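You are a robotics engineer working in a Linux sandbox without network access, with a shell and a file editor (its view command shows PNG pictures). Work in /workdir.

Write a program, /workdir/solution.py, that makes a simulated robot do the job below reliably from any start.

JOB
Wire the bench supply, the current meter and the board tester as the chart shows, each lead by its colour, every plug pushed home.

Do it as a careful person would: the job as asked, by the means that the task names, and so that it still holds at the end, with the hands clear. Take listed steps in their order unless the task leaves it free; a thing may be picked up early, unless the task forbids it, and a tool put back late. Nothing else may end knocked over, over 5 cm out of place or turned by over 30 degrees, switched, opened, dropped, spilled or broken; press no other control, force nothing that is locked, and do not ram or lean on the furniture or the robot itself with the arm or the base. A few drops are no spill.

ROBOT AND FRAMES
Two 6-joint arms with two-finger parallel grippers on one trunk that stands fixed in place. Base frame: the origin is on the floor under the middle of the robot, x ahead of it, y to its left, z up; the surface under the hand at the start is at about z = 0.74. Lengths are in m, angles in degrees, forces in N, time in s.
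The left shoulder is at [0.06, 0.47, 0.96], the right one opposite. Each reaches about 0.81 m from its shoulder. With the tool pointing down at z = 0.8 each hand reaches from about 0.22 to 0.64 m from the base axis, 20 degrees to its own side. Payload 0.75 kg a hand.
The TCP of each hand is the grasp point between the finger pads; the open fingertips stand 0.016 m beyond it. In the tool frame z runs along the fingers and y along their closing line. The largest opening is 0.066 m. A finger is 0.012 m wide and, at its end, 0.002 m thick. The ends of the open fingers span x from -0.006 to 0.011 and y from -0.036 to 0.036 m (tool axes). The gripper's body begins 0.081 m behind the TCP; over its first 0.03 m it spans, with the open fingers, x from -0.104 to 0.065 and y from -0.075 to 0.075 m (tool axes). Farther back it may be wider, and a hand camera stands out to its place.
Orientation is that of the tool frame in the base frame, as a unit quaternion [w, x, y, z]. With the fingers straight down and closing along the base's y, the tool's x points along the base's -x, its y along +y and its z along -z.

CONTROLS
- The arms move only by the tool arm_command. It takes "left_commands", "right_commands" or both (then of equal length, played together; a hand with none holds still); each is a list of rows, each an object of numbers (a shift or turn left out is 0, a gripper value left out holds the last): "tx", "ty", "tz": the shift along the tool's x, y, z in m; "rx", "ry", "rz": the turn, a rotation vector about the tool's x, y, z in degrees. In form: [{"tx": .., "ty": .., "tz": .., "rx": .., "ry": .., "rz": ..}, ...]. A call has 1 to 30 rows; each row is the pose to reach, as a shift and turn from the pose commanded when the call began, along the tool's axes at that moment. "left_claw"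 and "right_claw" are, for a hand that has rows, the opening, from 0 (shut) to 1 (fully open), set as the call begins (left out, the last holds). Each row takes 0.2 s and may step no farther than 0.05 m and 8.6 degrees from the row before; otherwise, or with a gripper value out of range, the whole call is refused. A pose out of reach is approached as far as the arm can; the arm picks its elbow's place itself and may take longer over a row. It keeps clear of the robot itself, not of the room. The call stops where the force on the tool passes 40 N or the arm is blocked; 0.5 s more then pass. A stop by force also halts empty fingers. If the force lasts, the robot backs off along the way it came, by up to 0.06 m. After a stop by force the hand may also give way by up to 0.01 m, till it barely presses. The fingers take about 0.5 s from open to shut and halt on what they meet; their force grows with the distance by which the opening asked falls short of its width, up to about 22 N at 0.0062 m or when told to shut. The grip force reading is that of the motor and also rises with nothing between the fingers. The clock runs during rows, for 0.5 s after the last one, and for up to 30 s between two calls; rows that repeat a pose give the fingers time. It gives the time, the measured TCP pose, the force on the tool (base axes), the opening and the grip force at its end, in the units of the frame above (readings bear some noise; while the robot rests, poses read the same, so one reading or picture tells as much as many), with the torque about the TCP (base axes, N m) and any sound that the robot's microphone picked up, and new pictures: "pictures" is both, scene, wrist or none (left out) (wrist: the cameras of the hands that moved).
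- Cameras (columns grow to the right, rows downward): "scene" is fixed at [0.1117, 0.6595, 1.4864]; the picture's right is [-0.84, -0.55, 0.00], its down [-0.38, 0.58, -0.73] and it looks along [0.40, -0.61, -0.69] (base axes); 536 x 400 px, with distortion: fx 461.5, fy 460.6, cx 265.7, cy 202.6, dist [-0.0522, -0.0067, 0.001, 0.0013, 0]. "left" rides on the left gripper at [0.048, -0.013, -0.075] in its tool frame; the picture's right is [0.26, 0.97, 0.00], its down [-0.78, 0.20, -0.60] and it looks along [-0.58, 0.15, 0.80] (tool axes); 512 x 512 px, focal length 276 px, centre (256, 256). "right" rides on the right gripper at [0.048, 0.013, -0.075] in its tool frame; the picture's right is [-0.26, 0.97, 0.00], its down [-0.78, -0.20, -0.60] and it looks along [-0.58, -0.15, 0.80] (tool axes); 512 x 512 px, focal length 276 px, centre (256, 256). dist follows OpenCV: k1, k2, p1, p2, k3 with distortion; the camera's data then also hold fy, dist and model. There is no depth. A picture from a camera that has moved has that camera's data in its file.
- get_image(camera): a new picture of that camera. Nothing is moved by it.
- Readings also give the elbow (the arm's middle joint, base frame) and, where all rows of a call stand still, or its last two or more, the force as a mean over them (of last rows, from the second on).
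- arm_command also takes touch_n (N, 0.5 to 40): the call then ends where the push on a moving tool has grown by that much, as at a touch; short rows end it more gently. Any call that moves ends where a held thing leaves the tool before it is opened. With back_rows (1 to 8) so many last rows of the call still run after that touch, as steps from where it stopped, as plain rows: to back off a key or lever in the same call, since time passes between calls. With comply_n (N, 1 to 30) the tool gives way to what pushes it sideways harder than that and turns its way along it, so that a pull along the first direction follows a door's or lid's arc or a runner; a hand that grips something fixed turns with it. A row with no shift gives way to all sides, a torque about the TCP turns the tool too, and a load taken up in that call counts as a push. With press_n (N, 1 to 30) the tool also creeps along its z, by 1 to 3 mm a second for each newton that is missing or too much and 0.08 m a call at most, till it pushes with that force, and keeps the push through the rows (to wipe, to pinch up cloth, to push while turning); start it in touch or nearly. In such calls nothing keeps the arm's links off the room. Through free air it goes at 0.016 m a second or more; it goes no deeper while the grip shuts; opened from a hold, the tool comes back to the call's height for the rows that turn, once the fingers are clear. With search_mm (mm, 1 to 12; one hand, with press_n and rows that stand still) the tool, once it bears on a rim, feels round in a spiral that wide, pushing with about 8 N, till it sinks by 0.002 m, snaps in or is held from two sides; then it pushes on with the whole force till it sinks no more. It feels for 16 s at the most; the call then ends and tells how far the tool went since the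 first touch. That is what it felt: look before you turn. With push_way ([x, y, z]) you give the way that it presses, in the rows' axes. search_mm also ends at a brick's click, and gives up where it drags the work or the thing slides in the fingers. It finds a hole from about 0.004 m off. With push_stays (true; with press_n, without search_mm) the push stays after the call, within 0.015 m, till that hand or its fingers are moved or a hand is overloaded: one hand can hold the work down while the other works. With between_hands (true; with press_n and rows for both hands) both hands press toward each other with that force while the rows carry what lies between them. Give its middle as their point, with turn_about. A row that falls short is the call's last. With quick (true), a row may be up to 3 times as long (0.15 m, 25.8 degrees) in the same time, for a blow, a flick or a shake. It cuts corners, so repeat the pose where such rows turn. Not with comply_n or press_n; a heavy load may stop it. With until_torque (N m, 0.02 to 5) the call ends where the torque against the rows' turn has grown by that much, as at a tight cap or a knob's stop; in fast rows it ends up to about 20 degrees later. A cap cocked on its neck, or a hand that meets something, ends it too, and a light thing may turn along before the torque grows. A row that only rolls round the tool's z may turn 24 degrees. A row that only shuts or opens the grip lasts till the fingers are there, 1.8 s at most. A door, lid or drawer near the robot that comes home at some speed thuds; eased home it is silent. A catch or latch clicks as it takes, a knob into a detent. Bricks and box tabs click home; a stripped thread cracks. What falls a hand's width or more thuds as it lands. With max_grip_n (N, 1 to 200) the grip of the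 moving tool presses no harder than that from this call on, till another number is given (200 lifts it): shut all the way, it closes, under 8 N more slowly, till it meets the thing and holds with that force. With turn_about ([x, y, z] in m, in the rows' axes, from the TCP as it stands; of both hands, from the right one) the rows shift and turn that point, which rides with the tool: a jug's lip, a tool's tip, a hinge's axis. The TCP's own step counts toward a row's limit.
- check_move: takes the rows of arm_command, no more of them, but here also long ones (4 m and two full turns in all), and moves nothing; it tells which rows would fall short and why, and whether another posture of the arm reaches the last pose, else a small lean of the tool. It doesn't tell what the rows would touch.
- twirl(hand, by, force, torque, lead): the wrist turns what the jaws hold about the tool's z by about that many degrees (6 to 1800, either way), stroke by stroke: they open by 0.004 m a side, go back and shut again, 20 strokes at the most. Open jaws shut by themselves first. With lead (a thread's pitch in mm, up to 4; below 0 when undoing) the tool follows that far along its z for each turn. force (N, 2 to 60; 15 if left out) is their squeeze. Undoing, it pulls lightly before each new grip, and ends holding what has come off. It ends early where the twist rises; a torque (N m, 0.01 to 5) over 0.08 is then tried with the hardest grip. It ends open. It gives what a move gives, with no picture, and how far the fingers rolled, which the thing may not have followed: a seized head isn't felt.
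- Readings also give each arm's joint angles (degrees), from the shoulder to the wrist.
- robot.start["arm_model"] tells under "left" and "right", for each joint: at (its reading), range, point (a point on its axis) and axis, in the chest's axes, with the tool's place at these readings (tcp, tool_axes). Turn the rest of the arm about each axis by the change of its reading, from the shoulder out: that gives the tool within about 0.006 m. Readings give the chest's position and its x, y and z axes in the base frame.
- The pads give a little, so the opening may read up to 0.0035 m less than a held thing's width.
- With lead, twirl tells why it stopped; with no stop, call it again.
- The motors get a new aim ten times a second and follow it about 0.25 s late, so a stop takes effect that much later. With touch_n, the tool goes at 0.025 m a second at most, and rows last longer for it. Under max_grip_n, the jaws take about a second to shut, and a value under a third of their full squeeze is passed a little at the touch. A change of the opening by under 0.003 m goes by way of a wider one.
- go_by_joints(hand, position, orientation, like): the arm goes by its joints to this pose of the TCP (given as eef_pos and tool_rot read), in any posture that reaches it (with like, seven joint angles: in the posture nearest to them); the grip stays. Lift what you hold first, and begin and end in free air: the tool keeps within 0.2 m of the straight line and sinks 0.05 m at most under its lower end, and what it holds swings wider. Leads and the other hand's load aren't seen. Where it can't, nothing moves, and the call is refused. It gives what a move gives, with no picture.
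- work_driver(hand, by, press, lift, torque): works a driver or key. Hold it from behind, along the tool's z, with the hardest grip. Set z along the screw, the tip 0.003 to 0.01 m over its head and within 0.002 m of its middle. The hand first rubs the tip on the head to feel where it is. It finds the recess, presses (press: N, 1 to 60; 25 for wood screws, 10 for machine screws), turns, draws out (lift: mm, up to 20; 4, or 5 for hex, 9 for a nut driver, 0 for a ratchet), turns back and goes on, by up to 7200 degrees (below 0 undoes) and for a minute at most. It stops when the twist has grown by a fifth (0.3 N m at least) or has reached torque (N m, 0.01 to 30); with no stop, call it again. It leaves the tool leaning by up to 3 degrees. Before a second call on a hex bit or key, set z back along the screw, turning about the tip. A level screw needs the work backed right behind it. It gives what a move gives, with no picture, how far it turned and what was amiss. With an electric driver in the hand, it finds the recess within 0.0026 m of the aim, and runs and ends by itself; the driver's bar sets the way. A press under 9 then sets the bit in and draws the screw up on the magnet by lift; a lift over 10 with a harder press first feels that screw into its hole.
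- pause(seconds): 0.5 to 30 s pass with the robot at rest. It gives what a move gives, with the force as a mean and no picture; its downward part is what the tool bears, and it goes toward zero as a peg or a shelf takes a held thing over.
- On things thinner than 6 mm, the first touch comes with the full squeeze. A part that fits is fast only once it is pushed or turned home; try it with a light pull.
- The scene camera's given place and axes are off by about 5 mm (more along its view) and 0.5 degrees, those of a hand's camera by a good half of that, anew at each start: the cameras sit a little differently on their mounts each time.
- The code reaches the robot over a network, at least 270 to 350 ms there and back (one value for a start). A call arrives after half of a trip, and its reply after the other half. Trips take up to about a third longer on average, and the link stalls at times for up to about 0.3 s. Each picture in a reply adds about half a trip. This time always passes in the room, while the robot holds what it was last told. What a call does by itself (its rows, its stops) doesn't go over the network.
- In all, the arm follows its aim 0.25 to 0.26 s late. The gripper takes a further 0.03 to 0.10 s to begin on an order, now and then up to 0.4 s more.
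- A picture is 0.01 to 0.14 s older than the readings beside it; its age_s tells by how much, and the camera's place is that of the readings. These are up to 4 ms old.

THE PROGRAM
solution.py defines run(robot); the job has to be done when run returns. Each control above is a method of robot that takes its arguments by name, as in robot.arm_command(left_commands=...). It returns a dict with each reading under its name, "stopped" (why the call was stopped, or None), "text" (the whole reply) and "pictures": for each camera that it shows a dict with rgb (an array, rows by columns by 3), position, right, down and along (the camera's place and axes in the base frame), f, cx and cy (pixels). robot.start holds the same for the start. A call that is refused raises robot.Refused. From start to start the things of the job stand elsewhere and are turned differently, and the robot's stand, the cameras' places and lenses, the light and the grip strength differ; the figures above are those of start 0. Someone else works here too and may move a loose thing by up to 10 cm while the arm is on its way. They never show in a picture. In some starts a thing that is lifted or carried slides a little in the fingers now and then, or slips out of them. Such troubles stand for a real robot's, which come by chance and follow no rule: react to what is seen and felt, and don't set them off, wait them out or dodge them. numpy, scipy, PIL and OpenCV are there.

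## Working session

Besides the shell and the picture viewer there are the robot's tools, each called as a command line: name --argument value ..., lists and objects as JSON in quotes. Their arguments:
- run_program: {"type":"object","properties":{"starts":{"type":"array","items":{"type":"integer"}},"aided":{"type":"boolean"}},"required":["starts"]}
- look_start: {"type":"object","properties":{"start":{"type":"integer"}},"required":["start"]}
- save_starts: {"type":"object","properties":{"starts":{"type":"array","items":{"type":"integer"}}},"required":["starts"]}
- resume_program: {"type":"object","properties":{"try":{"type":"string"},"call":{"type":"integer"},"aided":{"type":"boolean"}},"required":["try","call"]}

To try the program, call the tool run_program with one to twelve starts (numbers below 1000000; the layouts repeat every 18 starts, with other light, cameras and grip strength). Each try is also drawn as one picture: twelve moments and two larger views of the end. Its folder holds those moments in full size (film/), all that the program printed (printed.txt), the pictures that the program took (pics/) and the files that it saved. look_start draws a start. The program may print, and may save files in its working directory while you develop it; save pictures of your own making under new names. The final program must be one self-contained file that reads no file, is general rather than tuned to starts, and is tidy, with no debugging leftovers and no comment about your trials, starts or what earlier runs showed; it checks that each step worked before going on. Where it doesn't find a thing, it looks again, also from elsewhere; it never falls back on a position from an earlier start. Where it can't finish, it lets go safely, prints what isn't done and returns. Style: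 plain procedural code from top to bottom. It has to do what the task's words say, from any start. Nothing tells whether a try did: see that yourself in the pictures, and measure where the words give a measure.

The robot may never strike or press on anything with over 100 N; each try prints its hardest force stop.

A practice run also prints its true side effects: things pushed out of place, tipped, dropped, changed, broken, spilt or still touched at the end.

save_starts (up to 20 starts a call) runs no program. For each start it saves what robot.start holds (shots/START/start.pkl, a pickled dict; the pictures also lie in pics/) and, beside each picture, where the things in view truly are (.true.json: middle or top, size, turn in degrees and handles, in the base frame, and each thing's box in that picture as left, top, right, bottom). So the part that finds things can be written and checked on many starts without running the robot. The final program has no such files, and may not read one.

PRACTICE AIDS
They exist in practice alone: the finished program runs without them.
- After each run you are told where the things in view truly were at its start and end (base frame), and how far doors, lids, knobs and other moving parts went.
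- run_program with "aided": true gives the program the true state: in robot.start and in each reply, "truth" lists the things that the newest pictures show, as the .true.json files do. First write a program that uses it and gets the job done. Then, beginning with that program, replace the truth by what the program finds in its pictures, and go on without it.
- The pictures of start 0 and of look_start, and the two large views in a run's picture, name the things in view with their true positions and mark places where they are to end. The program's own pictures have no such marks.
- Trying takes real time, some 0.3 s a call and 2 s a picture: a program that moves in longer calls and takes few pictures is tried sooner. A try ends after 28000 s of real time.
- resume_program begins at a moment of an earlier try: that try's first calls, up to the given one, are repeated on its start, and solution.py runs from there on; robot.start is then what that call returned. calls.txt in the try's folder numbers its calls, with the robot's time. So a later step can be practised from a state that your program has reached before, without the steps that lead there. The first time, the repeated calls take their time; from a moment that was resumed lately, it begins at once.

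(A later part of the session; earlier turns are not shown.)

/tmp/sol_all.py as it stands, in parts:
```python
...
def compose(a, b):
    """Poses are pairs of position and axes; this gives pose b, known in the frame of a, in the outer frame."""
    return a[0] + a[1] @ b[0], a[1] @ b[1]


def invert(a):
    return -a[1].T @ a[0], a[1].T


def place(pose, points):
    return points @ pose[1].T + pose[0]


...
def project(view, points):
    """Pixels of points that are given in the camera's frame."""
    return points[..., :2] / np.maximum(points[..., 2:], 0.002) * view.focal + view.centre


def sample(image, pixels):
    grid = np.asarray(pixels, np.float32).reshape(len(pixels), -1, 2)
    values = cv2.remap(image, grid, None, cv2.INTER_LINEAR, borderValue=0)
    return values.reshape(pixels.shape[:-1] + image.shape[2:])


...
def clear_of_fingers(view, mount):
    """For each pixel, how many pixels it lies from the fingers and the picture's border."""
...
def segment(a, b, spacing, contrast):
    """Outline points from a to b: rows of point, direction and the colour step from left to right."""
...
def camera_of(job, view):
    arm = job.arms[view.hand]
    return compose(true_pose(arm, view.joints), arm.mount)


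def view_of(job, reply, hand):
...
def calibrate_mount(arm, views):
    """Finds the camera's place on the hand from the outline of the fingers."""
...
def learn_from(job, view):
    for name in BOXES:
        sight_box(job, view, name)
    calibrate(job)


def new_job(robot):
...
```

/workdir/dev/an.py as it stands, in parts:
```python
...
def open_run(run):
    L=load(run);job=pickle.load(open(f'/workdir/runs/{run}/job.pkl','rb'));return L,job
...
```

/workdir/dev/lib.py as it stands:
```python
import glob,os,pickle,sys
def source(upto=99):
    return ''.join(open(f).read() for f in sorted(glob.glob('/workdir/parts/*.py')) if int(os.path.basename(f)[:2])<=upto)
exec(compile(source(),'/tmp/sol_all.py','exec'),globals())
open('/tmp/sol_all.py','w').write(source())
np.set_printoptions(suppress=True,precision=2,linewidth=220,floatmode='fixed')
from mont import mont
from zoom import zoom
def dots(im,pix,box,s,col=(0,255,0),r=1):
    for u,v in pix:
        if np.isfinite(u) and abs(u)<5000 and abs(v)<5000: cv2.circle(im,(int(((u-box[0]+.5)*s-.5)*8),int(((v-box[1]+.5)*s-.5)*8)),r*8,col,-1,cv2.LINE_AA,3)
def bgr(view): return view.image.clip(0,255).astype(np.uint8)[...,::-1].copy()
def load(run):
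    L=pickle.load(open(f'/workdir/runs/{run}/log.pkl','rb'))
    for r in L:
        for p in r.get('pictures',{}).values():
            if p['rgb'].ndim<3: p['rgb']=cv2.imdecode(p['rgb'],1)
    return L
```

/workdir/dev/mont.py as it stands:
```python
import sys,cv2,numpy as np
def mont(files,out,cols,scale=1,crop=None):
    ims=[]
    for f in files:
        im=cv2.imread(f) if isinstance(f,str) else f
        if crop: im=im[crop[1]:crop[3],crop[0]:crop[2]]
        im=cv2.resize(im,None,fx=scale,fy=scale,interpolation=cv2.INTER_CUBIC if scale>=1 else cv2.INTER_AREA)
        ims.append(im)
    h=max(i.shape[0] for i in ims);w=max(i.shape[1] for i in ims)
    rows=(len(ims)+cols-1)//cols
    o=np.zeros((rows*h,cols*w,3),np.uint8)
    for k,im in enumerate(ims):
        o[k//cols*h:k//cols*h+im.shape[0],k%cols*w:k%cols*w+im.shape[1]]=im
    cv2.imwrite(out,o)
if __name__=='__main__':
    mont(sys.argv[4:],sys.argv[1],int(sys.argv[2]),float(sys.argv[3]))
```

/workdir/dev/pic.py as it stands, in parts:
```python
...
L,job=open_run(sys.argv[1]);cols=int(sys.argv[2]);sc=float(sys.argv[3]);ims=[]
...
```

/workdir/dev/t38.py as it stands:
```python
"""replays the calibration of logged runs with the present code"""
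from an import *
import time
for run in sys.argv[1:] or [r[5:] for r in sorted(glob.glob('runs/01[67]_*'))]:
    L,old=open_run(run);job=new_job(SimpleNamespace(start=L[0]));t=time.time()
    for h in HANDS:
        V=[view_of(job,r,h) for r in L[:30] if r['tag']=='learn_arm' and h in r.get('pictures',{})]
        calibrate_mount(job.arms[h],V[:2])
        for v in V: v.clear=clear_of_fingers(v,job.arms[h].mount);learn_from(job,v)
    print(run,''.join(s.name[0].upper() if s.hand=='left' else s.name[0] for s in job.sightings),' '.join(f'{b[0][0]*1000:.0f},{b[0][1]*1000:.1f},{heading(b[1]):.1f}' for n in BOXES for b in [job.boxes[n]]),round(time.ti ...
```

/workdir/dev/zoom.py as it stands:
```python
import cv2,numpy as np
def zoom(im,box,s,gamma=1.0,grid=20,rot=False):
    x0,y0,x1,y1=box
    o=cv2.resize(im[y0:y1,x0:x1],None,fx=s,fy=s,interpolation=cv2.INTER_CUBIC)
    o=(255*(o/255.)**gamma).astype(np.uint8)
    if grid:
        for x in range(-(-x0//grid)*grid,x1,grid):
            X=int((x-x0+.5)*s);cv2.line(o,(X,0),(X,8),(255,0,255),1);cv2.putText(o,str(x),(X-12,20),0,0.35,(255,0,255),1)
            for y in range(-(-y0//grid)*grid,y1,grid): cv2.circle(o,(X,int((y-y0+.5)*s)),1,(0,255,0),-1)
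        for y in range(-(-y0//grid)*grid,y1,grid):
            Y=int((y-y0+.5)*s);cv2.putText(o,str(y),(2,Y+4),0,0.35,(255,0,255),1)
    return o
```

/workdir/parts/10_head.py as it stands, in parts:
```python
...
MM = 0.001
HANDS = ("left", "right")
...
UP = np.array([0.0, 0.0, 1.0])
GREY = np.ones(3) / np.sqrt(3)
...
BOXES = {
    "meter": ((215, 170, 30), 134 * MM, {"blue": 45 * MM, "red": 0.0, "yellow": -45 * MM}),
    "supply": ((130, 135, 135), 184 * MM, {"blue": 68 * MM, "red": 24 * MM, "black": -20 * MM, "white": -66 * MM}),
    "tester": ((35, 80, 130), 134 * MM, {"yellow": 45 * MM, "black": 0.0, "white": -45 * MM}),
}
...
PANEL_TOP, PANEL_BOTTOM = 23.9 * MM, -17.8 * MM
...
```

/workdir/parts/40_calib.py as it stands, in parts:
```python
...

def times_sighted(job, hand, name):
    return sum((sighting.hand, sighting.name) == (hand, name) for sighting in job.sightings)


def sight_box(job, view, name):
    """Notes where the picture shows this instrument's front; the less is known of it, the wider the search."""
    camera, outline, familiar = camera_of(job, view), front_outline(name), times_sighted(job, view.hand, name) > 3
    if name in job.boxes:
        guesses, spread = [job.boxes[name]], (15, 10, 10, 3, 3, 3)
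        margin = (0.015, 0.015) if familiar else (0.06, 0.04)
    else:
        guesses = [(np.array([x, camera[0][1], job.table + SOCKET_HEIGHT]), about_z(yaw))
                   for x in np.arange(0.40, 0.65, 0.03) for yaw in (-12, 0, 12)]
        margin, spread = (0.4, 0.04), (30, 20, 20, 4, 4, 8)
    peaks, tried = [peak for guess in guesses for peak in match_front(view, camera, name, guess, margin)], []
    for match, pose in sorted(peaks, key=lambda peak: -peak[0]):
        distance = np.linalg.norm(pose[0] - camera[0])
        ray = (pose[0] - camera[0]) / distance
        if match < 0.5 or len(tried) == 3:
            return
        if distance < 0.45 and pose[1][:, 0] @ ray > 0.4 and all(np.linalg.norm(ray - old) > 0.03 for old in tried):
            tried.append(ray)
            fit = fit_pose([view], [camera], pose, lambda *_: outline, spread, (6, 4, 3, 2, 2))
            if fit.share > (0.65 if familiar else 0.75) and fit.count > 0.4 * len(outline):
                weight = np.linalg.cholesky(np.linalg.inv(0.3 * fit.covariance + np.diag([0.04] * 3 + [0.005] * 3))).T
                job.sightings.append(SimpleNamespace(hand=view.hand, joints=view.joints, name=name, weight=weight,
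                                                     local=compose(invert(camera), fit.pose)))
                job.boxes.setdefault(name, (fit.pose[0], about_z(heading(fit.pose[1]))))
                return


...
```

```bash
cd /workdir; cat parts/60_plugs.py parts/30_edges.py parts/20_kin.py
```

```text
# ---------------------------------------------------------------- seeing plugs

def plug_size(lead):
    """The length of the metal, and the body's width and height."""
    metal, body, _ = PLUGS[lead]
    return metal[0][0] * MM, 2 * body[1][1] * MM, 2 * body[1][2] * MM


def plug_parts(lead):
    """Corner points of the metal, the body, the boot and a stub of cable."""
    end = PLUGS[lead][2][-1][0]
    return [np.array([(x, a * y, b * z) for x, w, h, cut in sections for y, z in ((w, h - cut), (w - cut, h))
                      for a in (-1, 1) for b in (-1, 1)]) * MM
            for sections in PLUGS[lead] + [[(end, 2, 2, 1), (end - 8, 2.5, 2.5, 1)]]]


def plug_outline(lead, view, local, metal):
    """The visible silhouette of a plug whose pose in the camera's frame is local, with its metal or without."""
    parts = plug_parts(lead)
    pixels = [project(view, place(local, part)).astype(np.float32) for part in parts]
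    hulls = [cv2.convexHull(p, returnPoints=False)[:, 0] for p in pixels]
    spacing = max(0.7 * MM, 1.5 * local[0][2] / view.focal)
    from_behind = invert(local)[0][0] < 0
    rows = []
    for index in (0, 1, 2) if metal else (1, 2):
        corners = parts[index][hulls[index]]
        outline = np.vstack([segment(a, b, spacing, TINT[lead] if index else (0, 0, 0))
                             for a, b in zip(corners, np.roll(corners, -1, axis=0))
                             if np.linalg.norm(b - a) > 0.3 * spacing] or [np.zeros((0, 9))])
        for other in {0, 1, 2, 3} - {index, 0 if from_behind else None}:
            if (index, other) != (0, 1) or from_behind:
                border = pixels[other][hulls[other]]
                side = np.roll(border, -1, axis=0) - border
                offset = project(view, place(local, outline[:, :3]))[:, None] - border
                inward = (side[:, 0] * offset[..., 1] - side[:, 1] * offset[..., 0]) / np.hypot(*side.T)
                outline = outline[inward.min(axis=1) < -1]
        rows.append(outline)
    return np.vstack(rows)


def fit_plug(lead, view, camera, prior, spread, starts, metal=False, pivot=MIDDLE):
    """The best fit of a plug's outline from several starts: shifts along it in mm and tilts about the pivot."""
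    def outline_of(_, local):
        return plug_outline(lead, view, shifted(local, -pivot), metal) - np.r_[pivot, np.zeros(6)]

    prior = shifted(prior, pivot)
    scale = view.focal / np.linalg.norm(prior[0] - camera[0]) * MM
    fits = [fit_pose([view], [camera], compose(prior, ([along * MM, 0, 0], about_y(tilt))), outline_of, spread,
                     (2 + 2 * scale, 2 + scale, 3, 2, 2), prior) for along, tilt in starts]
    most = max(fit.count for fit in fits)
    best = max(fits, key=lambda fit: fit.share * min(fit.count, 0.8 * most))
    best.pose = shifted(best.pose, -pivot)
    return best


def top_view(job, view):
    """The picture laid flat on the table at 1 mm a cell, relative to the table's own colour.

    Gives it with the cells that show the table or what lies on it, and the place of cell (0, 0).
    What lies about is noted in the job's map of clutter.
    """
    camera = camera_of(job, view)
    free = (view.clear > 3).astype(np.uint8)
    for corners in obstacles(job)[1:]:
        local = place(invert(camera), corners)
        if local[:, 2].max() > 0.01:
            fill_hull(free, project(view, local), 0)
    first = int(np.clip((camera[0][1] - AREA_CORNER[1]) / MM - 400, 0, AREA_CELLS[1] - 800))
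    origin = AREA_CORNER + (0, first * MM)
    x, y = np.meshgrid(origin[0] + np.arange(AREA_CELLS[0]) * MM, origin[1] + np.arange(800) * MM, indexing="ij")
    points = np.dstack([x, y, np.full_like(x, job.table + 5.5 * MM)])
    local = place(invert(camera), points)
    pixels = project(view, local)
    distance = np.linalg.norm(local, axis=2)
    valid = (sample(free, pixels) > 0) & (camera[0][2] - job.table > 0.4 * distance) & (distance < 0.45)
    image = sample(view.image, pixels) + 4
    if valid.sum() < 500:
        return image, valid & False, origin
    light = image[valid].min(axis=1)
    image /= np.median(image[valid][light >= np.percentile(light, 60)], axis=0)
    clutter = 1 - likeness("table", image, valid) + likeness("white", image, valid)
    job.clutter[:, first:first + 800][valid] = clutter[valid]
    return image, valid, origin


def likeness(lead, image, valid):
    """How much each cell of a top view looks like this lead, or like the bare table, from 0 to 1.

    The white lead has the table's colour: for it, this marks the thin shadow along its edges.
    """
    red, green, blue = np.moveaxis(image, 2, 0)
    most, least = image.max(axis=2), image.min(axis=2)
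    value = np.minimum((least - 0.35) / 0.1, (least / most - 0.7) / 0.1)
    if lead == "red":
        value = ((red - np.maximum(green, blue)) / most - 0.25) / 0.2
    elif lead == "yellow":
        value = ((np.minimum(red, green) - blue) / most - 0.3) / 0.2
    elif lead == "blue":
        value = ((blue - red) / most - 0.25) / 0.2
    elif lead == "black":
        value = np.minimum((0.58 - most) / 0.15, (0.2 - most + least) / 0.08)
    elif lead == "white":
        green = cv2.GaussianBlur(green, (0, 0), 0.7)
        dip = cv2.morphologyEx(green, cv2.MORPH_BLACKHAT, cv2.getStructuringElement(cv2.MORPH_ELLIPSE, (7, 7)))
        plain = cv2.erode(np.uint8(valid & (least > 0.2) & (least > 0.73 * most)), np.ones((5, 5)))
        value = (dip / green - 0.008) / 0.025 * plain
    return np.where(valid, np.clip(value, 0, 1), 0).astype(np.float32)


def shape_tests(lead, image, valid):
    """The cells that may be a plug's middle, and tests: a map, probes in the plug's frame and the mean needed."""
    paint, table = likeness(lead, image, valid), likeness("table", image, valid)
    body = [(x, y) for x in (-23, -18, -13, -8, -4) for y in (-4, 0, 4)]
    if lead == "white":
        rim = cv2.dilate(paint, np.ones((3, 3)))
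        middles = (cv2.blur(table - paint, (9, 9)) > 0.75) & (cv2.blur(paint, (35, 35)) > 0.1)
        return middles, [(table - paint, body, 0.95), (rim, [(x, y) for x in (-23, -14, -5) for y in (-10, 10)], 0.9),
                         (rim, [(x, y) for x in (-35, -41, -47) for y in (-4, 4)], 0.8),
                         (cv2.dilate(rim, np.ones((7, 7))), [(5, -6), (6, 0), (5, 6)], 1),
                         (1 - paint, [(18, -4), (18, 4), (-40, -12), (-40, 12), (-14, -19), (-14, 19)], 0.9)]
    paint = cv2.blur(paint, (2, 2), anchor=(0, 0))
    return cv2.blur(paint, (7, 7)) > 0.75, [
        (paint, body, 1), (paint, [(-31, 0), (-35, 0), (-39, 0), (-43, 0)], 0.7),
        (1 - paint, [(7, -4), (7, 4), (9, 0), (13, 0)], 0.9),
        (1 - paint, [(x, y) for x in (-22, -14, -6) for y in (-13, 13)] + [(-37, -8), (-37, 8)], 0.9),
        (np.where(valid, table, 0.6), [(x, y) for x in (-40, -25, -10, 5) for y in (-19, 19)], 0.7)]


def plug_guesses(job, lead, image, valid, origin):
    """Rough poses at which a top view shows something with the colour and shape of this lead's plug."""
    middles, tests = shape_tests(lead, image, valid)
    seeds = np.argwhere(middles[::2, ::2]) * 2
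    yaws = np.arange(0, 360, 7.5)
    turns = np.array([about_z(yaw)[:2, :2] for yaw in yaws])
    score = np.ones((len(seeds), len(yaws)))
    for values, probes, needed in tests:
        offsets = np.round(np.einsum("yij,pj->ypi", turns, np.add(probes, (14, 0)))).astype(int) + 60
        cells = seeds[:, None, None] + offsets
        mean = np.pad(values, 60)[cells[..., 0], cells[..., 1]].mean(axis=2)
        score *= np.minimum(mean / needed, 0.9 + 0.1 * mean)
        seeds, score = seeds[score.max(axis=1) > 0.5], score[score.max(axis=1) > 0.5]
    guesses = []
    while len(seeds) and score.max() > 0.5 and len(guesses) < 7:
        seed, yaw = np.unravel_index(score.argmax(), score.shape)
        position = np.r_[origin + seeds[seed] * MM, job.table + plug_size(lead)[2] / 2]
        guesses.append((float(score.max()), shifted((position, about_z(yaws[yaw])), -MIDDLE)))
        alike = np.cos(np.radians(yaws - yaws[yaw])) > 0
        score[np.outer(np.linalg.norm(seeds - seeds[seed], axis=1) < 16, alike)] = 0
    return guesses


def apart(a, b):
    """The distance between the middles of two plugs."""
    return np.linalg.norm(place(a, MIDDLE) - place(b, MIDDLE))


def on_edge(plug):
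    """Whether a plug stands on its narrow side, as only the flat one can."""
    return bool(abs(plug[1][2, 1]) > 0.7)


def level(job, lead, plug, roll=0):
    """The plug's pose on the table, without the small tilts that a fit leaves; roll is 90 for one on its edge."""
    middle = np.r_[place(plug, MIDDLE)[:2], job.table + plug_size(lead)[1 if roll else 2] / 2]
    return shifted((middle, about_z(heading(plug[1])) @ turn([roll, 0, 0])), -MIDDLE)


def evenness(lead, view, camera, pose):
    """1 where the top of a plug at this pose has one even shade, falling to 0.7 where it is patterned."""
    _, width, height = plug_size(lead)
    top = np.array([(x * MM, width / 2, share * height) if on_edge(pose) else (x * MM, share * width, height / 2)
                    for x in range(-23, -3, 2) for share in np.linspace(-0.25, 0.25, 5)])
    shade = sample(view.image, project(view, place(compose(invert(camera), pose), top))).mean(axis=1)
    dark, light = np.percentile(shade, (10, 90))
    return float(np.clip(1.15 - 1.5 * (light - dark) / (light + 1), 0.7, 1))


def find_plugs(job, view, lead, flat=None, expected=None):
    """The plugs of this lead that the picture shows lying on the table, the surest first."""
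    camera, usb = camera_of(job, view), lead == "white"
    guesses = plug_guesses(job, lead, *(flat or top_view(job, view))) + ([(0.8, expected)] if expected else [])
    fits = []
    for score, pose in guesses:
        for roll in (0, 90) if usb else (0,):
            fit = fit_plug(lead, view, camera, level(job, lead, pose, roll), (4, 4, 1, 1, 2, 8),
                           ((0, 0), (-4, 0), (4, 0)), usb)
            sureness = fit.share * score * (evenness(lead, view, camera, fit.pose) if usb else 1)
            if fit.count > 25 and sureness > 0.48:
                fits.append(SimpleNamespace(pose=level(job, lead, fit.pose, roll), sureness=sureness))
    return distinct(fits)


def distinct(plugs):
    """The surest sighting of each plug, the surest first."""
    found = []
    for plug in sorted(plugs, key=lambda plug: -plug.sureness):
        if all(apart(plug.pose, other.pose) > 0.02 for other in found):
            found.append(plug)
    return found


# ---------------------------------------------------------------- pictures and edges

def project(view, points):
    """Pixels of points that are given in the camera's frame."""
    return points[..., :2] / np.maximum(points[..., 2:], 0.002) * view.focal + view.centre


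def sample(image, pixels):
    grid = np.asarray(pixels, np.float32).reshape(len(pixels), -1, 2)
    values = cv2.remap(image, grid, None, cv2.INTER_LINEAR, borderValue=0)
    return values.reshape(pixels.shape[:-1] + image.shape[2:])


def fill_hull(mask, pixels, value):
    hull = cv2.convexHull(np.round(np.clip(pixels, -4000, 4000) * 8).astype(np.int32))
    cv2.fillConvexPoly(mask, hull, value, shift=3)


def finger_parts(gap, parts=FINGER):
    return [(part + [0, gap / 2, 0]) * [1, side, 1] for side in (-1, 1) for part in parts]


def clear_of_fingers(view, mount):
    """For each pixel, how many pixels it lies from the fingers and the picture's border."""
    mask = np.zeros(view.image.shape[:2], np.uint8)
    mask[1:-1, 1:-1] = 1
    for part in finger_parts(view.gap):
        fill_hull(mask, project(view, place(invert(mount), part)), 0)
    return cv2.distanceTransform(mask, cv2.DIST_L2, 3)


def segment(a, b, spacing, contrast):
    """Outline points from a to b: rows of point, direction and the colour step from left to right."""
    a, b = np.asarray(a, float), np.asarray(b, float)
    length = np.linalg.norm(b - a)
    count = max(1, int(round(length / spacing)))
    points = a + np.outer((np.arange(count) + 0.5) / count, b - a)
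    return np.c_[points, np.tile(np.r_[(b - a) / length, contrast], (count, 1))]


def find_edges(view, local, outline, reach):
    """Looks across each outline point for its edge; local is the outline's pose in the camera's frame."""
    if not len(outline):
        return SimpleNamespace(points=np.zeros((0, 3)), pixels=np.zeros((0, 2)), across=np.zeros((0, 2)), weight=[])
    points = place(local, outline[:, :3])
    pixels = project(view, points)
    along = project(view, points + 1e-4 * outline[:, 3:6] @ local[1].T) - pixels
    along /= np.maximum(np.linalg.norm(along, axis=1, keepdims=True), 1e-9)
    across = along[:, ::-1] * [-1, 1]
    steps = np.arange(-reach - 1, reach + 1.1, 0.5)
    line = pixels[:, None] + steps[:, None] * across[:, None]
    profile = sum(sample(view.image, line + k * along[:, None]) for k in (-1, 0, 1)) / 3
    slope = profile[:, 2:] - profile[:, :-2]
    strength = np.where(outline[:, 6:].any(axis=1)[:, None], np.einsum("nsc,nc->ns", slope, outline[:, 6:]),
                        np.linalg.norm(slope, axis=2))
    before, peak, after = strength[:, :-2], strength[:, 1:-1], strength[:, 2:]
    rating = np.where((peak >= before) & (peak > after), peak, 0) / (1 + (steps[2:-2] / reach) ** 2 * 2)
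    best = np.arange(len(outline)), rating.argmax(axis=1)
    before, peak, after = before[best], peak[best], after[best]
    offset = steps[2:-2][best[1]] + 0.25 * (before - after) / np.minimum(before - 2 * peak + after, -1e-6)
    found = pixels + np.clip(offset, -reach, reach)[:, None] * across
    visible = (points[:, 2] > 0.02) & (np.minimum(sample(view.clear, pixels), sample(view.clear, found)) > 2.5)
    weight = np.where(rating[best] > 0, np.clip((peak - 3) / 12, 0, 1), 0)
    return SimpleNamespace(points=outline[visible, :3], pixels=found[visible], across=across[visible],
                           weight=weight[visible])


def edge_errors(view, local, edges):
    return np.sum((project(view, place(local, edges.points)) - edges.pixels) * edges.across, axis=1)


def fit_pose(views, cameras, pose, outline_of, spread, reaches, prior=None):
    """Moves a pose till its outline lies on the edges of the pictures.

    spread tells how far it may stray from the prior pose: three shifts in mm and three turns, along
    the prior's axes. Gives the pose, its covariance, the number of outline points in view, and the
    share of them that lie on an edge.
    """
    prior = prior or pose
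    spread = np.asarray(spread, float)
    to_cameras = [invert(camera) for camera in cameras]

    def moved(x):
        return compose(prior, (x[:3] * MM, turn(x[3:])))

    def errors(x):
        trial = moved(x)
        return np.concatenate([edge_errors(v, compose(c, trial), e) for v, c, e in zip(views, to_cameras, edges)])

    x = np.r_[prior[1].T @ (pose[0] - prior[0]) / MM, turn_between(prior[1], pose[1])]
    for reach in reaches:
        local = [compose(c, moved(x)) for c in to_cameras]
        edges = [find_edges(v, p, outline_of(v, p), reach) for v, p in zip(views, local)]
        weight = np.concatenate([e.weight for e in edges])
        if len(weight) < 8:
            return SimpleNamespace(pose=moved(x), covariance=np.diag(spread ** 2), count=0, share=0.0)
        slopes = (np.array([errors(x + 0.01 * step) for step in np.eye(6)]) - errors(x)).T / 0.01
        for scale in (reach, reach / 2, reach / 3):
            error = errors(x)
            trust = weight / (1 + (error / max(scale, 0.7)) ** 2) ** 2
            covariance = np.linalg.inv(slopes.T @ (slopes * trust[:, None]) + np.diag(spread ** -2))
            x = x - covariance @ (slopes.T @ (trust * error) + x / spread ** 2)
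    share = float(np.mean(weight * (np.abs(errors(x)) < 1)))
    return SimpleNamespace(pose=moved(x), covariance=covariance, count=len(weight), share=share)


# ---------------------------------------------------------------- poses and arm geometry

def turn(vector):
    """The rotation matrix of a rotation vector in degrees."""
    return cv2.Rodrigues(np.radians(np.asarray(vector, float)))[0]


def turn_between(a, b):
    """The rotation vector, along the axes of a, that turns a into b."""
    return Rotation.from_matrix(a.T @ b).as_rotvec(degrees=True)


def about_z(angle):
    c, s = np.cos(np.radians(angle)), np.sin(np.radians(angle))
    return np.array([[c, -s, 0], [s, c, 0], [0, 0, 1]])


def about_y(angle):
    c, s = np.cos(np.radians(angle)), np.sin(np.radians(angle))
    return np.array([[c, 0, s], [0, 1, 0], [-s, 0, c]])


def compose(a, b):
    """Poses are pairs of position and axes; this gives pose b, known in the frame of a, in the outer frame."""
    return a[0] + a[1] @ b[0], a[1] @ b[1]


def invert(a):
    return -a[1].T @ a[0], a[1].T


def place(pose, points):
    return points @ pose[1].T + pose[0]


def shifted(pose, shift):
    """The pose moved along its own axes."""
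    return pose[0] + pose[1] @ shift, pose[1]


def heading(axes):
    return np.degrees(np.arctan2(axes[1, 0], axes[0, 0]))


def tool_axes(yaw, pitch, roll=0):
    """Fingers down, leaning forward by pitch, rolled about the forward line, which points along yaw."""
    return about_z(yaw) @ turn([roll, 0, 0]) @ about_y(-pitch) @ np.diag([-1.0, 1.0, -1.0])


def arm_chain(hand, joints):
    """A point on each joint's axis, the axes, and the tool pose."""
    sign = -SIDE[hand]
    waist = about_z(sign * joints[0])
    upper = waist @ about_y(joints[1])
    fore = upper @ about_y(joints[2])
    rolled = fore @ about_z(sign * joints[3])
    tool = rolled @ about_y(joints[4]) @ about_z(sign * joints[5])
    shoulder = np.array([0.06, 0.47 * SIDE[hand], 0.96])
    elbow = shoulder + upper @ [0.06, 0, 0.3]
    wrist = elbow + 0.3 * fore[:, 2]
    tcp = wrist + 0.2 * tool[:, 2]
    axes = [sign * UP, waist[:, 1], waist[:, 1], sign * fore[:, 2], rolled[:, 1], sign * tool[:, 2]]
    return np.array([shoulder, shoulder, elbow, wrist, wrist, tcp]), np.array(axes), (tcp, tool)


def forward(hand, joints):
    return arm_chain(hand, joints)[2]


def inverse(hand, pose):
    """The joint angles for a tool pose; beyond reach, those of the stretched arm."""
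    sign = -SIDE[hand]
    wrist = pose[0] - 0.2 * pose[1][:, 2] - [0.06, 0.47 * SIDE[hand], 0.96]
    upper, offset = np.hypot(0.06, 0.3), np.arctan2(0.06, 0.3)
    bend = np.arccos(np.clip((wrist @ wrist - upper ** 2 - 0.09) / (0.6 * upper), -1, 1))
    lean = np.arctan2(np.hypot(*wrist[:2]), wrist[2]) - np.arctan2(0.3 * np.sin(bend), upper + 0.3 * np.cos(bend))
    waist = np.arctan2(wrist[1], wrist[0])
    m = (about_z(np.degrees(waist)) @ about_y(np.degrees(lean + bend))).T @ pose[1]
    return np.degrees([sign * waist, lean - offset, bend + offset, sign * np.arctan2(m[1, 2], m[0, 2]),
                       np.arccos(np.clip(m[2, 2], -1, 1)), sign * np.arctan2(m[2, 1], -m[2, 0])])


def read_pose(reply, hand):
    w, x, y, z = reply[hand + "_tool_rot"]
    return np.array(reply[hand + "_eef_pos"], float), Rotation.from_quat([x, y, z, w]).as_matrix()
```

```bash
cd /workdir; python3 - <<'E'
import re
p='parts/40_calib.py';s=open(p).read()
s=s.replace('''def times_sighted(job, hand, name):''','''def case_seen(view, camera, name, pose):
    """Whether the strip below a panel at this pose has this instrument's colour more than any other's."""
    strip = segment((0, BOXES[name][1] / 2, -30 * MM), (0, -BOXES[name][1] / 2, -30 * MM), 3 * MM, GREY)[:, :3]
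    pixels = project(view, place(compose(invert(camera), pose), strip))
    colours = sample(view.image, pixels)[sample(view.clear, pixels) > 1]
    votes = (colours @ np.array([np.divide(box[0], np.linalg.norm(box[0])) for box in BOXES.values()]).T).argmax(axis=1)
    return np.sum(votes == list(BOXES).index(name)) >= len(votes) / 2


def times_sighted(job, hand, name):''')
s=s.replace('''            if fit.share > (0.65 if familiar else 0.75) and fit.count > 0.4 * len(outline):
''','''            if (fit.share > (0.65 if familiar else 0.75) and fit.count > 0.4 * len(outline)
                    and case_seen(view, camera, name, fit.pose)):
''')
open(p,'w').write(s)
E
time python3 dev/t38.py
```

```text
Traceback (most recent call last):
  File "/workdir/dev/t38.py", line 10, in <module>
    print(run,''.join(s.name[0].upper() if s.hand=='left' else s.name[0] for s in job.sightings),' '.join(f'{b[0][0]*1000:.0f},{b[0][1]*1000:.1f},{heading(b[1]):.1f}' for n in BOXES for b in [job.boxes[n]]),round(time.time()-t,1))
                                                                                                 ~~~~~~~~^^^^^^^^^^^^^^^^^^^^^^^^^^^^^^^^^^^^^^^^^^^^^^^^^^^^^^^^^^^^^^^^^^^^^^^^^^^^^^^^^^^^^^^^^^^^^^^^^^^^^
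  File "/workdir/dev/t38.py", line 10, in <genexpr>
    print(run,''.join(s.name[0].upper() if s.hand=='left' else s.name[0] for s in job.sightings),' '.join(f'{b[0][0]*1000:.0f},{b[0][1]*1000:.1f},{heading(b[1]):.1f}' for n in BOXES for b in [job.boxes[n]]),round(time.time()-t,1))
                                                                                                                                                                                                ~~~~~~~~~^^^
KeyError: 'tester'

real	0m33.962s
user	0m33.643s
sys	0m0.468s
```

```bash
cd /workdir; cat dev/an.py; cat dev/pic.py; python3 dev/ev.py 016_start0 0 30 | head -50; nproc
```

```text
import sys; sys.path.insert(0,'/workdir/dev')
from lib import *
def open_run(run):
    L=load(run);job=pickle.load(open(f'/workdir/runs/{run}/job.pkl','rb'));return L,job
def hand_of(r):
    k=r['call'][1]
    return k.get('hand') or ('left' if 'left_commands' in k else 'right')
def segments(L):
    out=[]
    for i,r in enumerate(L[1:],1):
        if not out or out[-1][0]!=r['tag']: out.append([r['tag'],i,i])
        out[-1][2]=i
    return out
def trace(L,job,a,b):
    for i in range(a,b+1):
        r=L[i];h=hand_of(r);arm=job.arms[h];q=inverse(h,read_pose(r,h));P=true_pose(arm,q)
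        if i==a:
            sock=min(((l,n) for n in BOXES for l in BOXES[n][2]),key=lambda s:np.linalg.norm(socket_pose(job,*s)[0]-P[0]));print(sock,h,q.round());S=socket_pose(job,*sock);R0=P[1]
        print(i,S[1].T@(P[0]-S[0])/MM,'rot',R0@turn_between(R0,P[1]),'lead',r['aim'][h]-q,'F',np.array(r[h+'_ft_force']).round(),'gap %.1f'%(r[h+'_finger_gap']*1000),r['stopped'] or '')
if __name__=='__main__':
    L,job=open_run(sys.argv[1])
    if len(sys.argv)==2:
        print(' '.join(f'{t}:{a}-{b}' for t,a,b in segments(L)))
        T={}
        for t,a,b in segments(L):
            k=T.setdefault(t.split(' ')[0],[0,0,0]);k[0]+=b-a+1;k[1]+=round(L[b]['time_s']-L[a-1]['time_s']);k[2]+=sum(len(L[i].get('pictures',{})) for i in range(a,b+1))
        print(T)
    else:
        np.set_printoptions(precision=1)
        for a,b in zip(sys.argv[2::2],sys.argv[3::2]): trace(L,job,int(a),int(b))
from an import *
L,job=open_run(sys.argv[1]);cols=int(sys.argv[2]);sc=float(sys.argv[3]);ims=[]
for i in map(int,sys.argv[4:]):
    for h,p in L[i].get('pictures',{}).items():
        im=(255*(p['rgb'][::-1,::-1,::-1]/255.)**.8).astype(np.uint8).copy();cv2.putText(im,f"{i} {L[i].get('tag')}",(4,20),0,.7,(0,255,0),2);ims.append(im)
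mont(ims,'v/a.png',cols,sc)
5 learn_arm left -> True
16 learn_arm right -> True
27 survey [black red white blue yellow] -> None  [(462.5,101.6 h83) (421.6,-262.7 h-96)] [(364.2,-30.6 h-102) (444.8,325.9 h77)] [(346.5,-262.2 h-90)
2
```

```bash
cd /workdir; cat > dev/t39.py <<'E'
from an import *
run=sys.argv[1];L,job=open_run(run)
for i,r in enumerate(L[:30]):
    if r['tag']!='learn_arm': continue
    for h in r.get('pictures',{}):
        v=view_of(job,r,h);c=camera_of(job,v);out=[]
        for n in BOXES:
            half=BOXES[n][1]/2
            for z in (-30,):
                strip=segment((0,half,z*MM),(0,-half,z*MM),3*MM,GREY)[:,:3]
                px=project(v,place(compose(invert(c),job.boxes[n]),strip));ok=sample(v.clear,px)>1
                out.append(f"{n} {ok.sum()} {np.median(sample(v.image,px)[ok],axis=0).round() if ok.any() else ''}")
        print(i,h,' | '.join(out))
E
python3 dev/t39.py 016_start0; python3 dev/pic.py 016_start0 3 0.8 16 17 18 20 22 24
```

```text
5 left meter 45 [121.00  97.00  35.00] | supply 59 [91.00 94.00 96.00] | tester 0 
6 left meter 19 [137.00 110.00  43.00] | supply 61 [100.00 103.00 106.00] | tester 45 [122.00 126.00 135.00]
7 left meter 45 [123.00 101.00  35.00] | supply 36 [91.00 94.00 96.00] | tester 0 
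8 left meter 31 [124.00 101.00  40.00] | supply 47 [ 95.00  98.00 100.00] | tester 0 
9 left meter 27 [114.00  92.00  43.00] | supply 44 [93.00 97.00 99.00] | tester 0 
10 left meter 0  | supply 61 [91.00 95.00 96.00] | tester 0 
11 left meter 45 [121.00  98.00  39.00] | supply 61 [ 95.00  98.00 100.00] | tester 45 [138.00 144.00 154.00]
13 left meter 35 [124.00 100.00  38.00] | supply 3 [108.00 112.00 116.00] | tester 0 
14 left meter 42 [114.00  92.00  32.00] | supply 0  | tester 0 
15 left meter 42 [113.00  92.00  37.00] | supply 7 [103.00 107.00 110.00] | tester 0 
17 right meter 0  | supply 22 [ 94.00  99.00 105.00] | tester 45 [ 73.00  84.00 102.00]
18 right meter 5 [134.00 109.00  37.00] | supply 61 [89.00 93.00 99.00] | tester 45 [ 94.00 102.00 112.00]
19 right meter 0  | supply 38 [77.00 81.00 86.00] | tester 45 [ 97.00 104.00 115.00]
20 right meter 0  | supply 45 [ 94.00  98.00 104.00] | tester 36 [ 98.00 109.00 126.00]
21 right meter 0  | supply 61 [84.00 88.00 92.00] | tester 0 
22 right meter 45 [127.00 108.00  62.00] | supply 61 [ 92.00  96.00 102.00] | tester 45 [111.00 117.00 129.00]
24 right meter 0  | supply 2 [ 91.00  95.00 101.00] | tester 35 [ 99.00 105.00 114.00]
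25 right meter 0  | supply 0  | tester 43 [ 77.00  90.00 100.00]
26 right meter 0  | supply 8 [81.00 85.00 91.00] | tester 45 [82.00 87.00 99.00]
```

View /workdir/v/a.png

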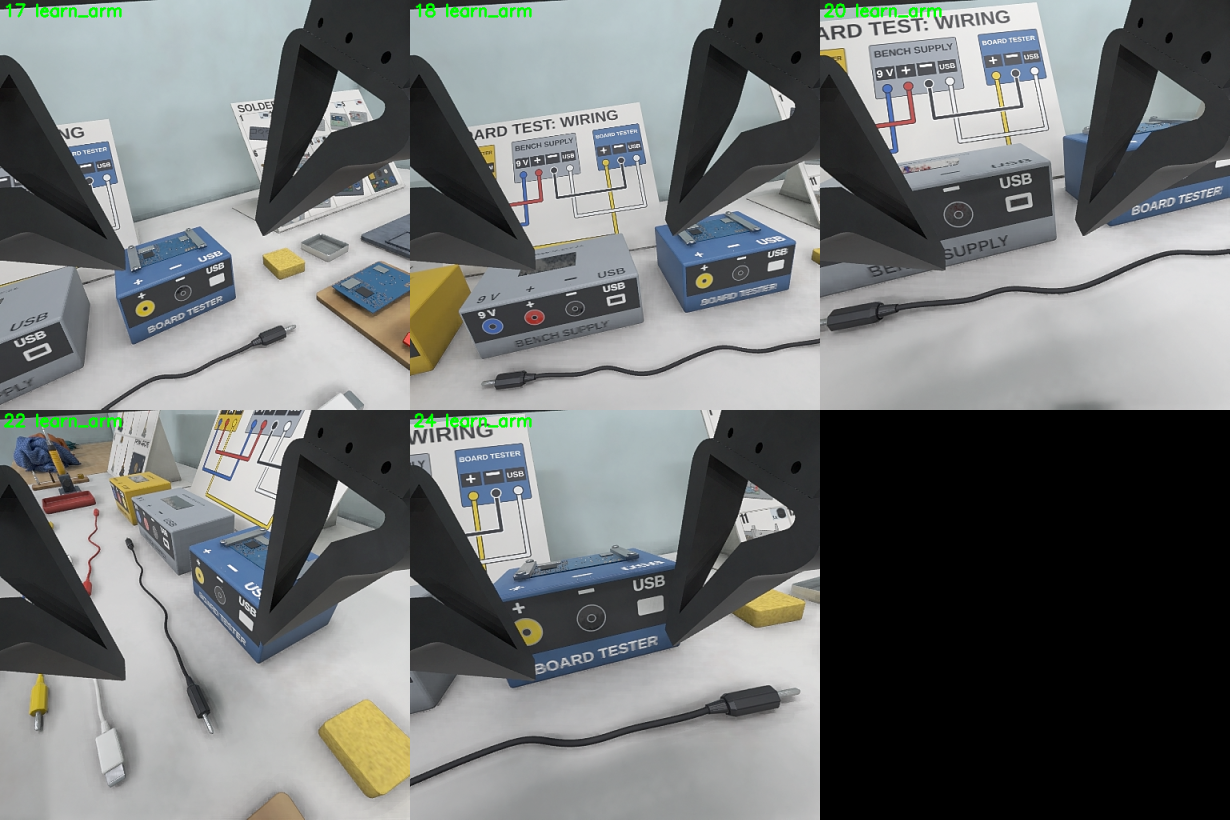

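```bash
cd /workdir; sed -i 's/for z in (-30,):/for z in (-21,-40):/' dev/t39.py; python3 dev/t39.py 016_start0 | cut -c1-260; python3 dev/t39.py 017_start30 | cut -c1-260
```

```text
5 left meter 45 [158.00 129.00  42.00] | meter 45 [117.00  96.00  49.00] | supply 58 [111.00 116.00 119.00] | supply 60 [81.00 82.00 83.00] | tester 0  | tester 0 
6 left meter 19 [169.00 138.00  49.00] | meter 20 [128.00 103.00  43.00] | supply 61 [116.00 121.00 124.00] | supply 61 [85.00 87.00 89.00] | tester 45 [ 59.00  82.00 114.00] | tester 45 [49.00 61.00 80.00]
7 left meter 45 [159.00 129.00  43.00] | meter 45 [115.00  93.00  40.00] | supply 35 [110.00 115.00 118.00] | supply 37 [77.00 79.00 81.00] | tester 0  | tester 0 
8 left meter 32 [165.00 136.00  55.00] | meter 31 [128.00 106.00  56.00] | supply 45 [112.00 116.00 120.00] | supply 50 [83.00 84.00 86.00] | tester 0  | tester 0 
9 left meter 17 [157.00 126.00  42.00] | meter 39 [122.00  98.00  38.00] | supply 36 [102.00 107.00 109.00] | supply 53 [77.00 79.00 82.00] | tester 0  | tester 0 
10 left meter 0  | meter 0  | supply 57 [105.00 109.00 112.00] | supply 61 [76.00 78.00 79.00] | tester 0  | tester 0 
11 left meter 45 [161.00 134.00  52.00] | meter 45 [130.00 113.00  82.00] | supply 61 [125.00 129.00 131.00] | supply 61 [124.00 124.00 122.00] | tester 45 [ 97.00 107.00 125.00] | tester 45 [133.00 135.00 138.00]
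13 left meter 34 [147.00 118.00  38.00] | meter 45 [114.00  91.00  32.00] | supply 1 [116.00 120.00 124.00] | supply 4 [84.00 87.00 89.00] | tester 0  | tester 0 
14 left meter 42 [143.00 116.00  38.00] | meter 42 [108.00  90.00  46.00] | supply 0  | supply 0  | tester 0  | tester 0 
15 left meter 39 [150.00 122.00  41.00] | meter 45 [116.00  97.00  58.00] | supply 8 [109.00 114.00 117.00] | supply 6 [77.00 80.00 81.00] | tester 0  | tester 0 
17 right meter 0  | meter 0  | supply 21 [101.00 106.00 112.00] | supply 23 [74.00 77.00 82.00] | tester 45 [ 52.00  75.00 109.00] | tester 45 [38.00 51.00 74.00]
18 right meter 3 [139.00 113.00  36.00] | meter 6 [102.00  84.00  36.00] | supply 61 [101.00 107.00 112.00] | supply 61 [72.00 75.00 79.00] | tester 45 [ 54.00  77.00 111.00] | tester 45 [40.00 54.00 77.00]
19 right meter 0  | meter 0  | supply 33 [87.00 91.00 97.00] | supply 41 [63.00 66.00 70.00] | tester 45 [48.00 69.00 99.00] | tester 45 [35.00 46.00 64.00]
20 right meter 0  | meter 0  | supply 36 [100.00 105.00 111.00] | supply 54 [75.00 78.00 83.00] | tester 27 [ 60.00  85.00 121.00] | tester 43 [46.00 64.00 90.00]
21 right meter 1 [151.00 126.00  53.00] | meter 0  | supply 57 [ 98.00 103.00 109.00] | supply 61 [72.00 76.00 80.00] | tester 0  | tester 1 [31.00 45.00 68.00]
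22 right meter 45 [170.00 150.00 100.00] | meter 45 [144.00 132.00 104.00] | supply 61 [124.00 130.00 135.00] | supply 61 [115.00 117.00 120.00] | tester 45 [ 59.00  78.00 110.00] | tester 45 [ 99.00 104.00 116.00]
24 right meter 0  | meter 0  | supply 1 [ 95.00 100.00 106.00] | supply 4 [69.00 72.00 77.00] | tester 34 [43.00 62.00 91.00] | tester 42 [34.00 48.00 70.00]
25 right meter 0  | meter 0  | supply 0  | supply 0  | tester 43 [ 50.00  73.00 105.00] | tester 43 [38.00 50.00 70.00]
26 right meter 0  | meter 0  | supply 8 [84.00 88.00 94.00] | supply 7 [63.00 66.00 70.00] | tester 42 [45.00 62.00 88.00] | tester 45 [35.00 47.00 66.00]
5 left meter 45 [152.00 122.00  41.00] | meter 45 [113.00  91.00  35.00] | supply 33 [40.00 40.00 39.00] | supply 36 [78.00 80.00 79.00] | tester 0  | tester 0 
6 left meter 45 [161.00 130.00  44.00] | meter 45 [115.00  95.00  45.00] | supply 61 [42.00 43.00 40.00] | supply 61 [84.00 86.00 85.00] | tester 18 [44.00 57.00 71.00] | tester 21 [46.00 65.00 84.00]
7 left meter 45 [152.00 122.00  38.00] | meter 45 [111.00  89.00  33.00] | supply 13 [89.00 92.00 90.00] | supply 16 [83.00 85.00 84.00] | tester 0  | tester 0 
8 left meter 45 [153.00 123.00  41.00] | meter 45 [113.00  91.00  33.00] | supply 61 [39.00 40.00 38.00] | supply 61 [77.00 80.00 78.00] | tester 31 [40.00 41.00 38.00] | tester 34 [ 92.00  98.00 100.00]
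9 left meter 45 [156.00 125.00  38.00] | meter 45 [113.00  91.00  35.00] | supply 6 [104.00 103.00  95.00] | supply 9 [134.00 131.00 122.00] | tester 0  | tester 0 
11 left meter 45 [139.00 112.00  44.00] | meter 45 [106.00  92.00  60.00] | supply 61 [59.00 58.00 55.00] | supply 61 [87.00 89.00 86.00] | tester 45 [51.00 67.00 84.00] | tester 45 [59.00 69.00 81.00]
13 left meter 35 [131.00 103.00  29.00] | meter 40 [98.00 79.00 26.00] | supply 2 [74.00 74.00 69.00] | supply 9 [93.00 91.00 84.00] | tester 0  | tester 0 
14 left meter 44 [131.00 104.00  31.00] | meter 44 [92.00 77.00 42.00] | supply 0  | supply 0  | tester 0  | tester 0 
15 left meter 41 [139.00 112.00  39.00] | meter 45 [104.00  84.00  35.00] | supply 13 [88.00 92.00 88.00] | supply 12 [ 99.00 100.00  94.00] | tester 0  | tester 0 
17 right meter 0  | meter 0  | supply 34 [110.00 115.00 113.00] | supply 36 [74.00 77.00 75.00] | tester 45 [53.00 75.00 99.00] | tester 45 [41.00 51.00 63.00]
18 right meter 24 [148.00 122.00  46.00] | meter 27 [114.00  94.00  33.00] | supply 61 [105.00 110.00 108.00] | supply 61 [73.00 76.00 75.00] | tester 41 [51.00 72.00 94.00] | tester 42 [39.00 49.00 62.00]
19 right meter 0  | meter 1 [176.00 176.00 162.00] | supply 46 [94.00 99.00 97.00] | supply 51 [65.00 69.00 66.00] | tester 39 [56.00 75.00 96.00] | tester 39 [55.00 62.00 69.00]
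20 right meter 0  | meter 0  | supply 39 [ 97.00 101.00 100.00] | supply 56 [71.00 74.00 73.00] | tester 18 [52.00 73.00 96.00] | tester 37 [36.00 47.00 61.00]
21 right meter 0  | meter 0  | supply 58 [100.00 105.00 104.00] | supply 61 [67.00 69.00 68.00] | tester 0  | tester 0 
22 right meter 45 [129.00 113.00  69.00] | meter 45 [130.00 115.00  77.00] | supply 61 [123.00 128.00 124.00] | supply 61 [116.00 118.00 113.00] | tester 45 [55.00 76.00 99.00] | tester 45 [85.00 90.00 94.00]
24 right meter 0  | meter 0  | supply 1 [ 96.00 102.00 100.00] | supply 4 [66.00 70.00 69.00] | tester 34 [42.00 61.00 83.00] | tester 45 [31.00 43.00 59.00]
25 right meter 0  | meter 0  | supply 0  | supply 4 [72.00 75.00 73.00] | tester 41 [48.00 68.00 91.00] | tester 41 [47.00 55.00 65.00]
26 right meter 0  | meter 0  | supply 8 [103.00 109.00 106.00] | supply 7 [75.00 78.00 77.00] | tester 40 [48.00 65.00 82.00] | tester 45 [36.00 45.00 56.00]
```

```bash
cd /workdir; python3 - <<'E'
p='parts/40_calib.py';s=open(p).read()
a=s.index('def case_seen');b=s.index('def times_sighted')
s=s[:a]+'''def case_seen(view, camera, name, pose):
    """Whether the strip below a panel at this pose has this instrument's colour rather than another one's."""
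    strip = np.linspace(-0.45, 0.45, 40)[:, None] * (0, BOXES[name][1], 0) + (PANEL_BOTTOM - 3 * MM) * UP
    pixels = project(view, place(compose(invert(camera), pose), strip))
    hues = np.array([np.divide(box[0], np.linalg.norm(box[0])) for box in BOXES.values()])
    votes = (sample(view.image, pixels)[sample(view.clear, pixels) > 1] @ hues.T).argmax(axis=1)
    return np.sum(votes == list(BOXES).index(name)) >= len(votes) / 2


'''+s[b:]
open(p,'w').write(s)
p='parts/10_head.py';s=open(p).read()
s=s.replace('(215, 170, 30)','(190, 155, 50)').replace('(130, 135, 135)','(130, 136, 139)').replace('(35, 80, 130)','(62, 90, 126)')
open(p,'w').write(s)
E
time python3 dev/t38.py
```

```text
016_start0 MSSTMSMSSSMMMMtststsstttt 496,252.2,-0.3 495,37.2,-0.4 493,-177.9,-0.4 9.1
016_start10 MSMSMSSSMMMMstmststsstttt 491,202.2,-0.1 490,-12.8,-0.2 490,-227.7,-0.2 19.5
016_start12 MMSMMSMSSSMMMMstststsstttt 489,202.3,-0.2 487,-13.4,-0.3 486,-228.5,-0.4 25.7
016_start16 MSMSTMSSSMMMMstmststsstttt 495,208.5,0.3 496,-6.4,0.4 498,-221.8,0.3 10.6
017_start2 MSMSTMSSSMMMMsstttt 533,263.9,1.1 537,49.1,1.0 541,-166.0,1.1 9.3
017_start28 MSMSMSSSMMMMstmststsstttt 491,201.8,-0.2 490,-13.2,-0.2 489,-228.2,-0.2 19.9
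017_start3 MSMSTMSSSMMMMtsttsstttt 535,257.8,0.3 536,42.7,0.3 537,-172.4,0.3 9.2
017_start30 MMSMMSMMMMMstststsstttt 489,201.8,-0.4 488,-13.5,-0.4 486,-228.5,-0.3 22.4
017_start34 MSMSTMSSSMMMMstmststsstttt 496,208.7,0.3 497,-6.3,0.3 498,-221.6,0.3 9.0
017_start5 MSMSMSSSMMMMstststsstttt 487,204.1,-0.3 486,-10.8,-0.3 485,-225.6,-0.3 20.4
017_start6 MSMSMSSSMMMMstmststsstttt 491,204.2,-0.1 490,-10.8,-0.2 490,-225.7,-0.2 20.2
017_start7 MSMSMSSSMMMMstmststsstttt 492,204.1,0.0 492,-10.8,0.0 492,-225.7,0.1 19.5
real	3m30.458s
user	3m28.944s
sys	0m1.544s
```

```bash
cd /workdir; cat > dev/t40.py <<'E'
from an import *
import lib
run=sys.argv[1];L,old=open_run(run);job=new_job(SimpleNamespace(start=L[0]))
om=lib.match_front;of=lib.fit_pose
def mf(v,c,n,p,m):
    o=om(v,c,n,p,m)
    if n in job.boxes: print('   ',n,[(round(a,2),((b[0]-p[0])*1000).round()) for a,b in o])
    return o
def fp(*a,**k):
    f=of(*a,**k);print('      fit',round(f.share,2),f.count);return f
for h in HANDS:
    V=[view_of(job,r,h) for r in L[:30] if r['tag']=='learn_arm' and h in r.get('pictures',{})]
    calibrate_mount(job.arms[h],V[:2])
    if h==sys.argv[2]: lib.match_front=mf;lib.fit_pose=fp
    for v in V:
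        v.clear=clear_of_fingers(v,job.arms[h].mount);n=len(job.sightings);learn_from(job,v)
        if h==sys.argv[2]: print(h,[s.name for s in job.sightings[n:]])
    lib.match_front=om;lib.fit_pose=of
E
python3 dev/t40.py 017_start2 right;  python3 dev/pic.py 017_start2 3 0.8 17 18 19 20 21 22
```

```text
    meter [(0.0, array([  1.00, -60.00, -39.00])), (0.0, array([  1.00, -58.00, -39.00]))]
    supply [(0.6, array([ -0.00,   4.00, -36.00])), (0.59, array([  0.00, -19.00, -31.00]))]
      fit 0.31 71
      fit 0.31 89
    tester [(0.64, array([ 0.00, -7.00,  6.00])), (0.49, array([ -0.00,  21.00, -16.00]))]
      fit 0.47 131
right []
    meter [(0.6, array([  0.00, -15.00, -19.00])), (0.54, array([  1.00, -54.00, -16.00]))]
      fit 1.0 46
      fit 0.55 92
    supply [(0.62, array([  0.00, -13.00,  -9.00])), (0.58, array([ -0.00,  18.00, -13.00]))]
      fit 0.42 180
      fit 0.25 180
    tester [(0.59, array([-0.00,  6.00, 30.00])), (0.51, array([-1.00, 55.00,  3.00]))]
      fit 0.58 116
      fit 0.26 132
right []
    meter [(0.0, array([  1.00, -60.00, -39.00])), (0.0, array([  1.00, -58.00, -39.00]))]
    supply [(0.61, array([  1.00, -31.00,   7.00])), (0.54, array([  0.00,  -7.00, -13.00]))]
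      fit 0.38 90
      fit 0.43 71
    tester [(0.58, array([-1.00, 60.00, 19.00])), (0.58, array([-0.00, 28.00, 21.00]))]
      fit 0.56 132
      fit 0.62 132
right []
    meter [(0.0, array([  1.00, -60.00, -39.00])), (0.0, array([  1.00, -58.00, -39.00]))]
    supply [(0.64, array([ 0.00, -4.00,  4.00])), (0.63, array([-1.00, 31.00,  1.00]))]
      fit 1.0 95
    tester [(0.42, array([-1.00, 60.00, -1.00])), (0.15, array([ -1.00,  60.00, -25.00]))]
right ['supply']
    meter [(0.22, array([  1.00, -60.00,  13.00])), (0.08, array([  1.00, -60.00, -28.00]))]
    supply [(0.79, array([ 0.00, -3.00,  6.00])), (0.69, array([  1.00, -46.00,   6.00]))]
      fit 1.0 144
    tester [(0.18, array([ -1.00,  60.00, -19.00])), (0.0, array([-0.00, 28.00, 39.00]))]
right ['supply']
    meter [(0.71, array([ 0.00,  0.00, -3.00])), (0.59, array([  1.00, -39.00,  -3.00]))]
    supply [(0.78, array([ 0.00,  0.00, -1.00])), (0.68, array([  0.00, -13.00, -25.00]))]
    tester [(0.78, array([ 0.00, -1.00, -1.00])), (0.58, array([-1.00, 43.00,  0.00]))]
      fit 1.0 132
right ['tester']
    meter [(0.0, array([  1.00, -60.00, -39.00])), (0.0, array([  1.00, -58.00, -39.00]))]
    supply [(0.15, array([  1.00, -60.00, -31.00])), (-0.0, array([-0.00, 15.00, 39.00]))]
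    tester [(0.8, array([0.00, 0.00, 0.00])), (0.63, array([-1.00, 33.00,  0.00]))]
      fit 1.0 108
right ['tester']
    meter [(0.0, array([  1.00, -60.00, -39.00])), (0.0, array([  1.00, -58.00, -39.00]))]
    supply [(0.0, array([  1.00, -60.00, -39.00])), (0.0, array([  1.00, -58.00, -39.00]))]
    tester [(0.79, array([0.00, 0.00, 0.00])), (0.58, array([-1.00, 33.00,  0.00]))]
      fit 1.0 129
right ['tester']
    meter [(0.0, array([  1.00, -60.00, -39.00])), (0.0, array([  1.00, -58.00, -39.00]))]
    supply [(0.32, array([  1.00, -60.00, -25.00])), (0.0, array([-0.00,  3.00, 39.00]))]
    tester [(0.76, array([ 0.00, -1.00, -1.00])), (0.59, array([-1.00, 28.00,  0.00]))]
      fit 1.0 117
right ['tester']
```

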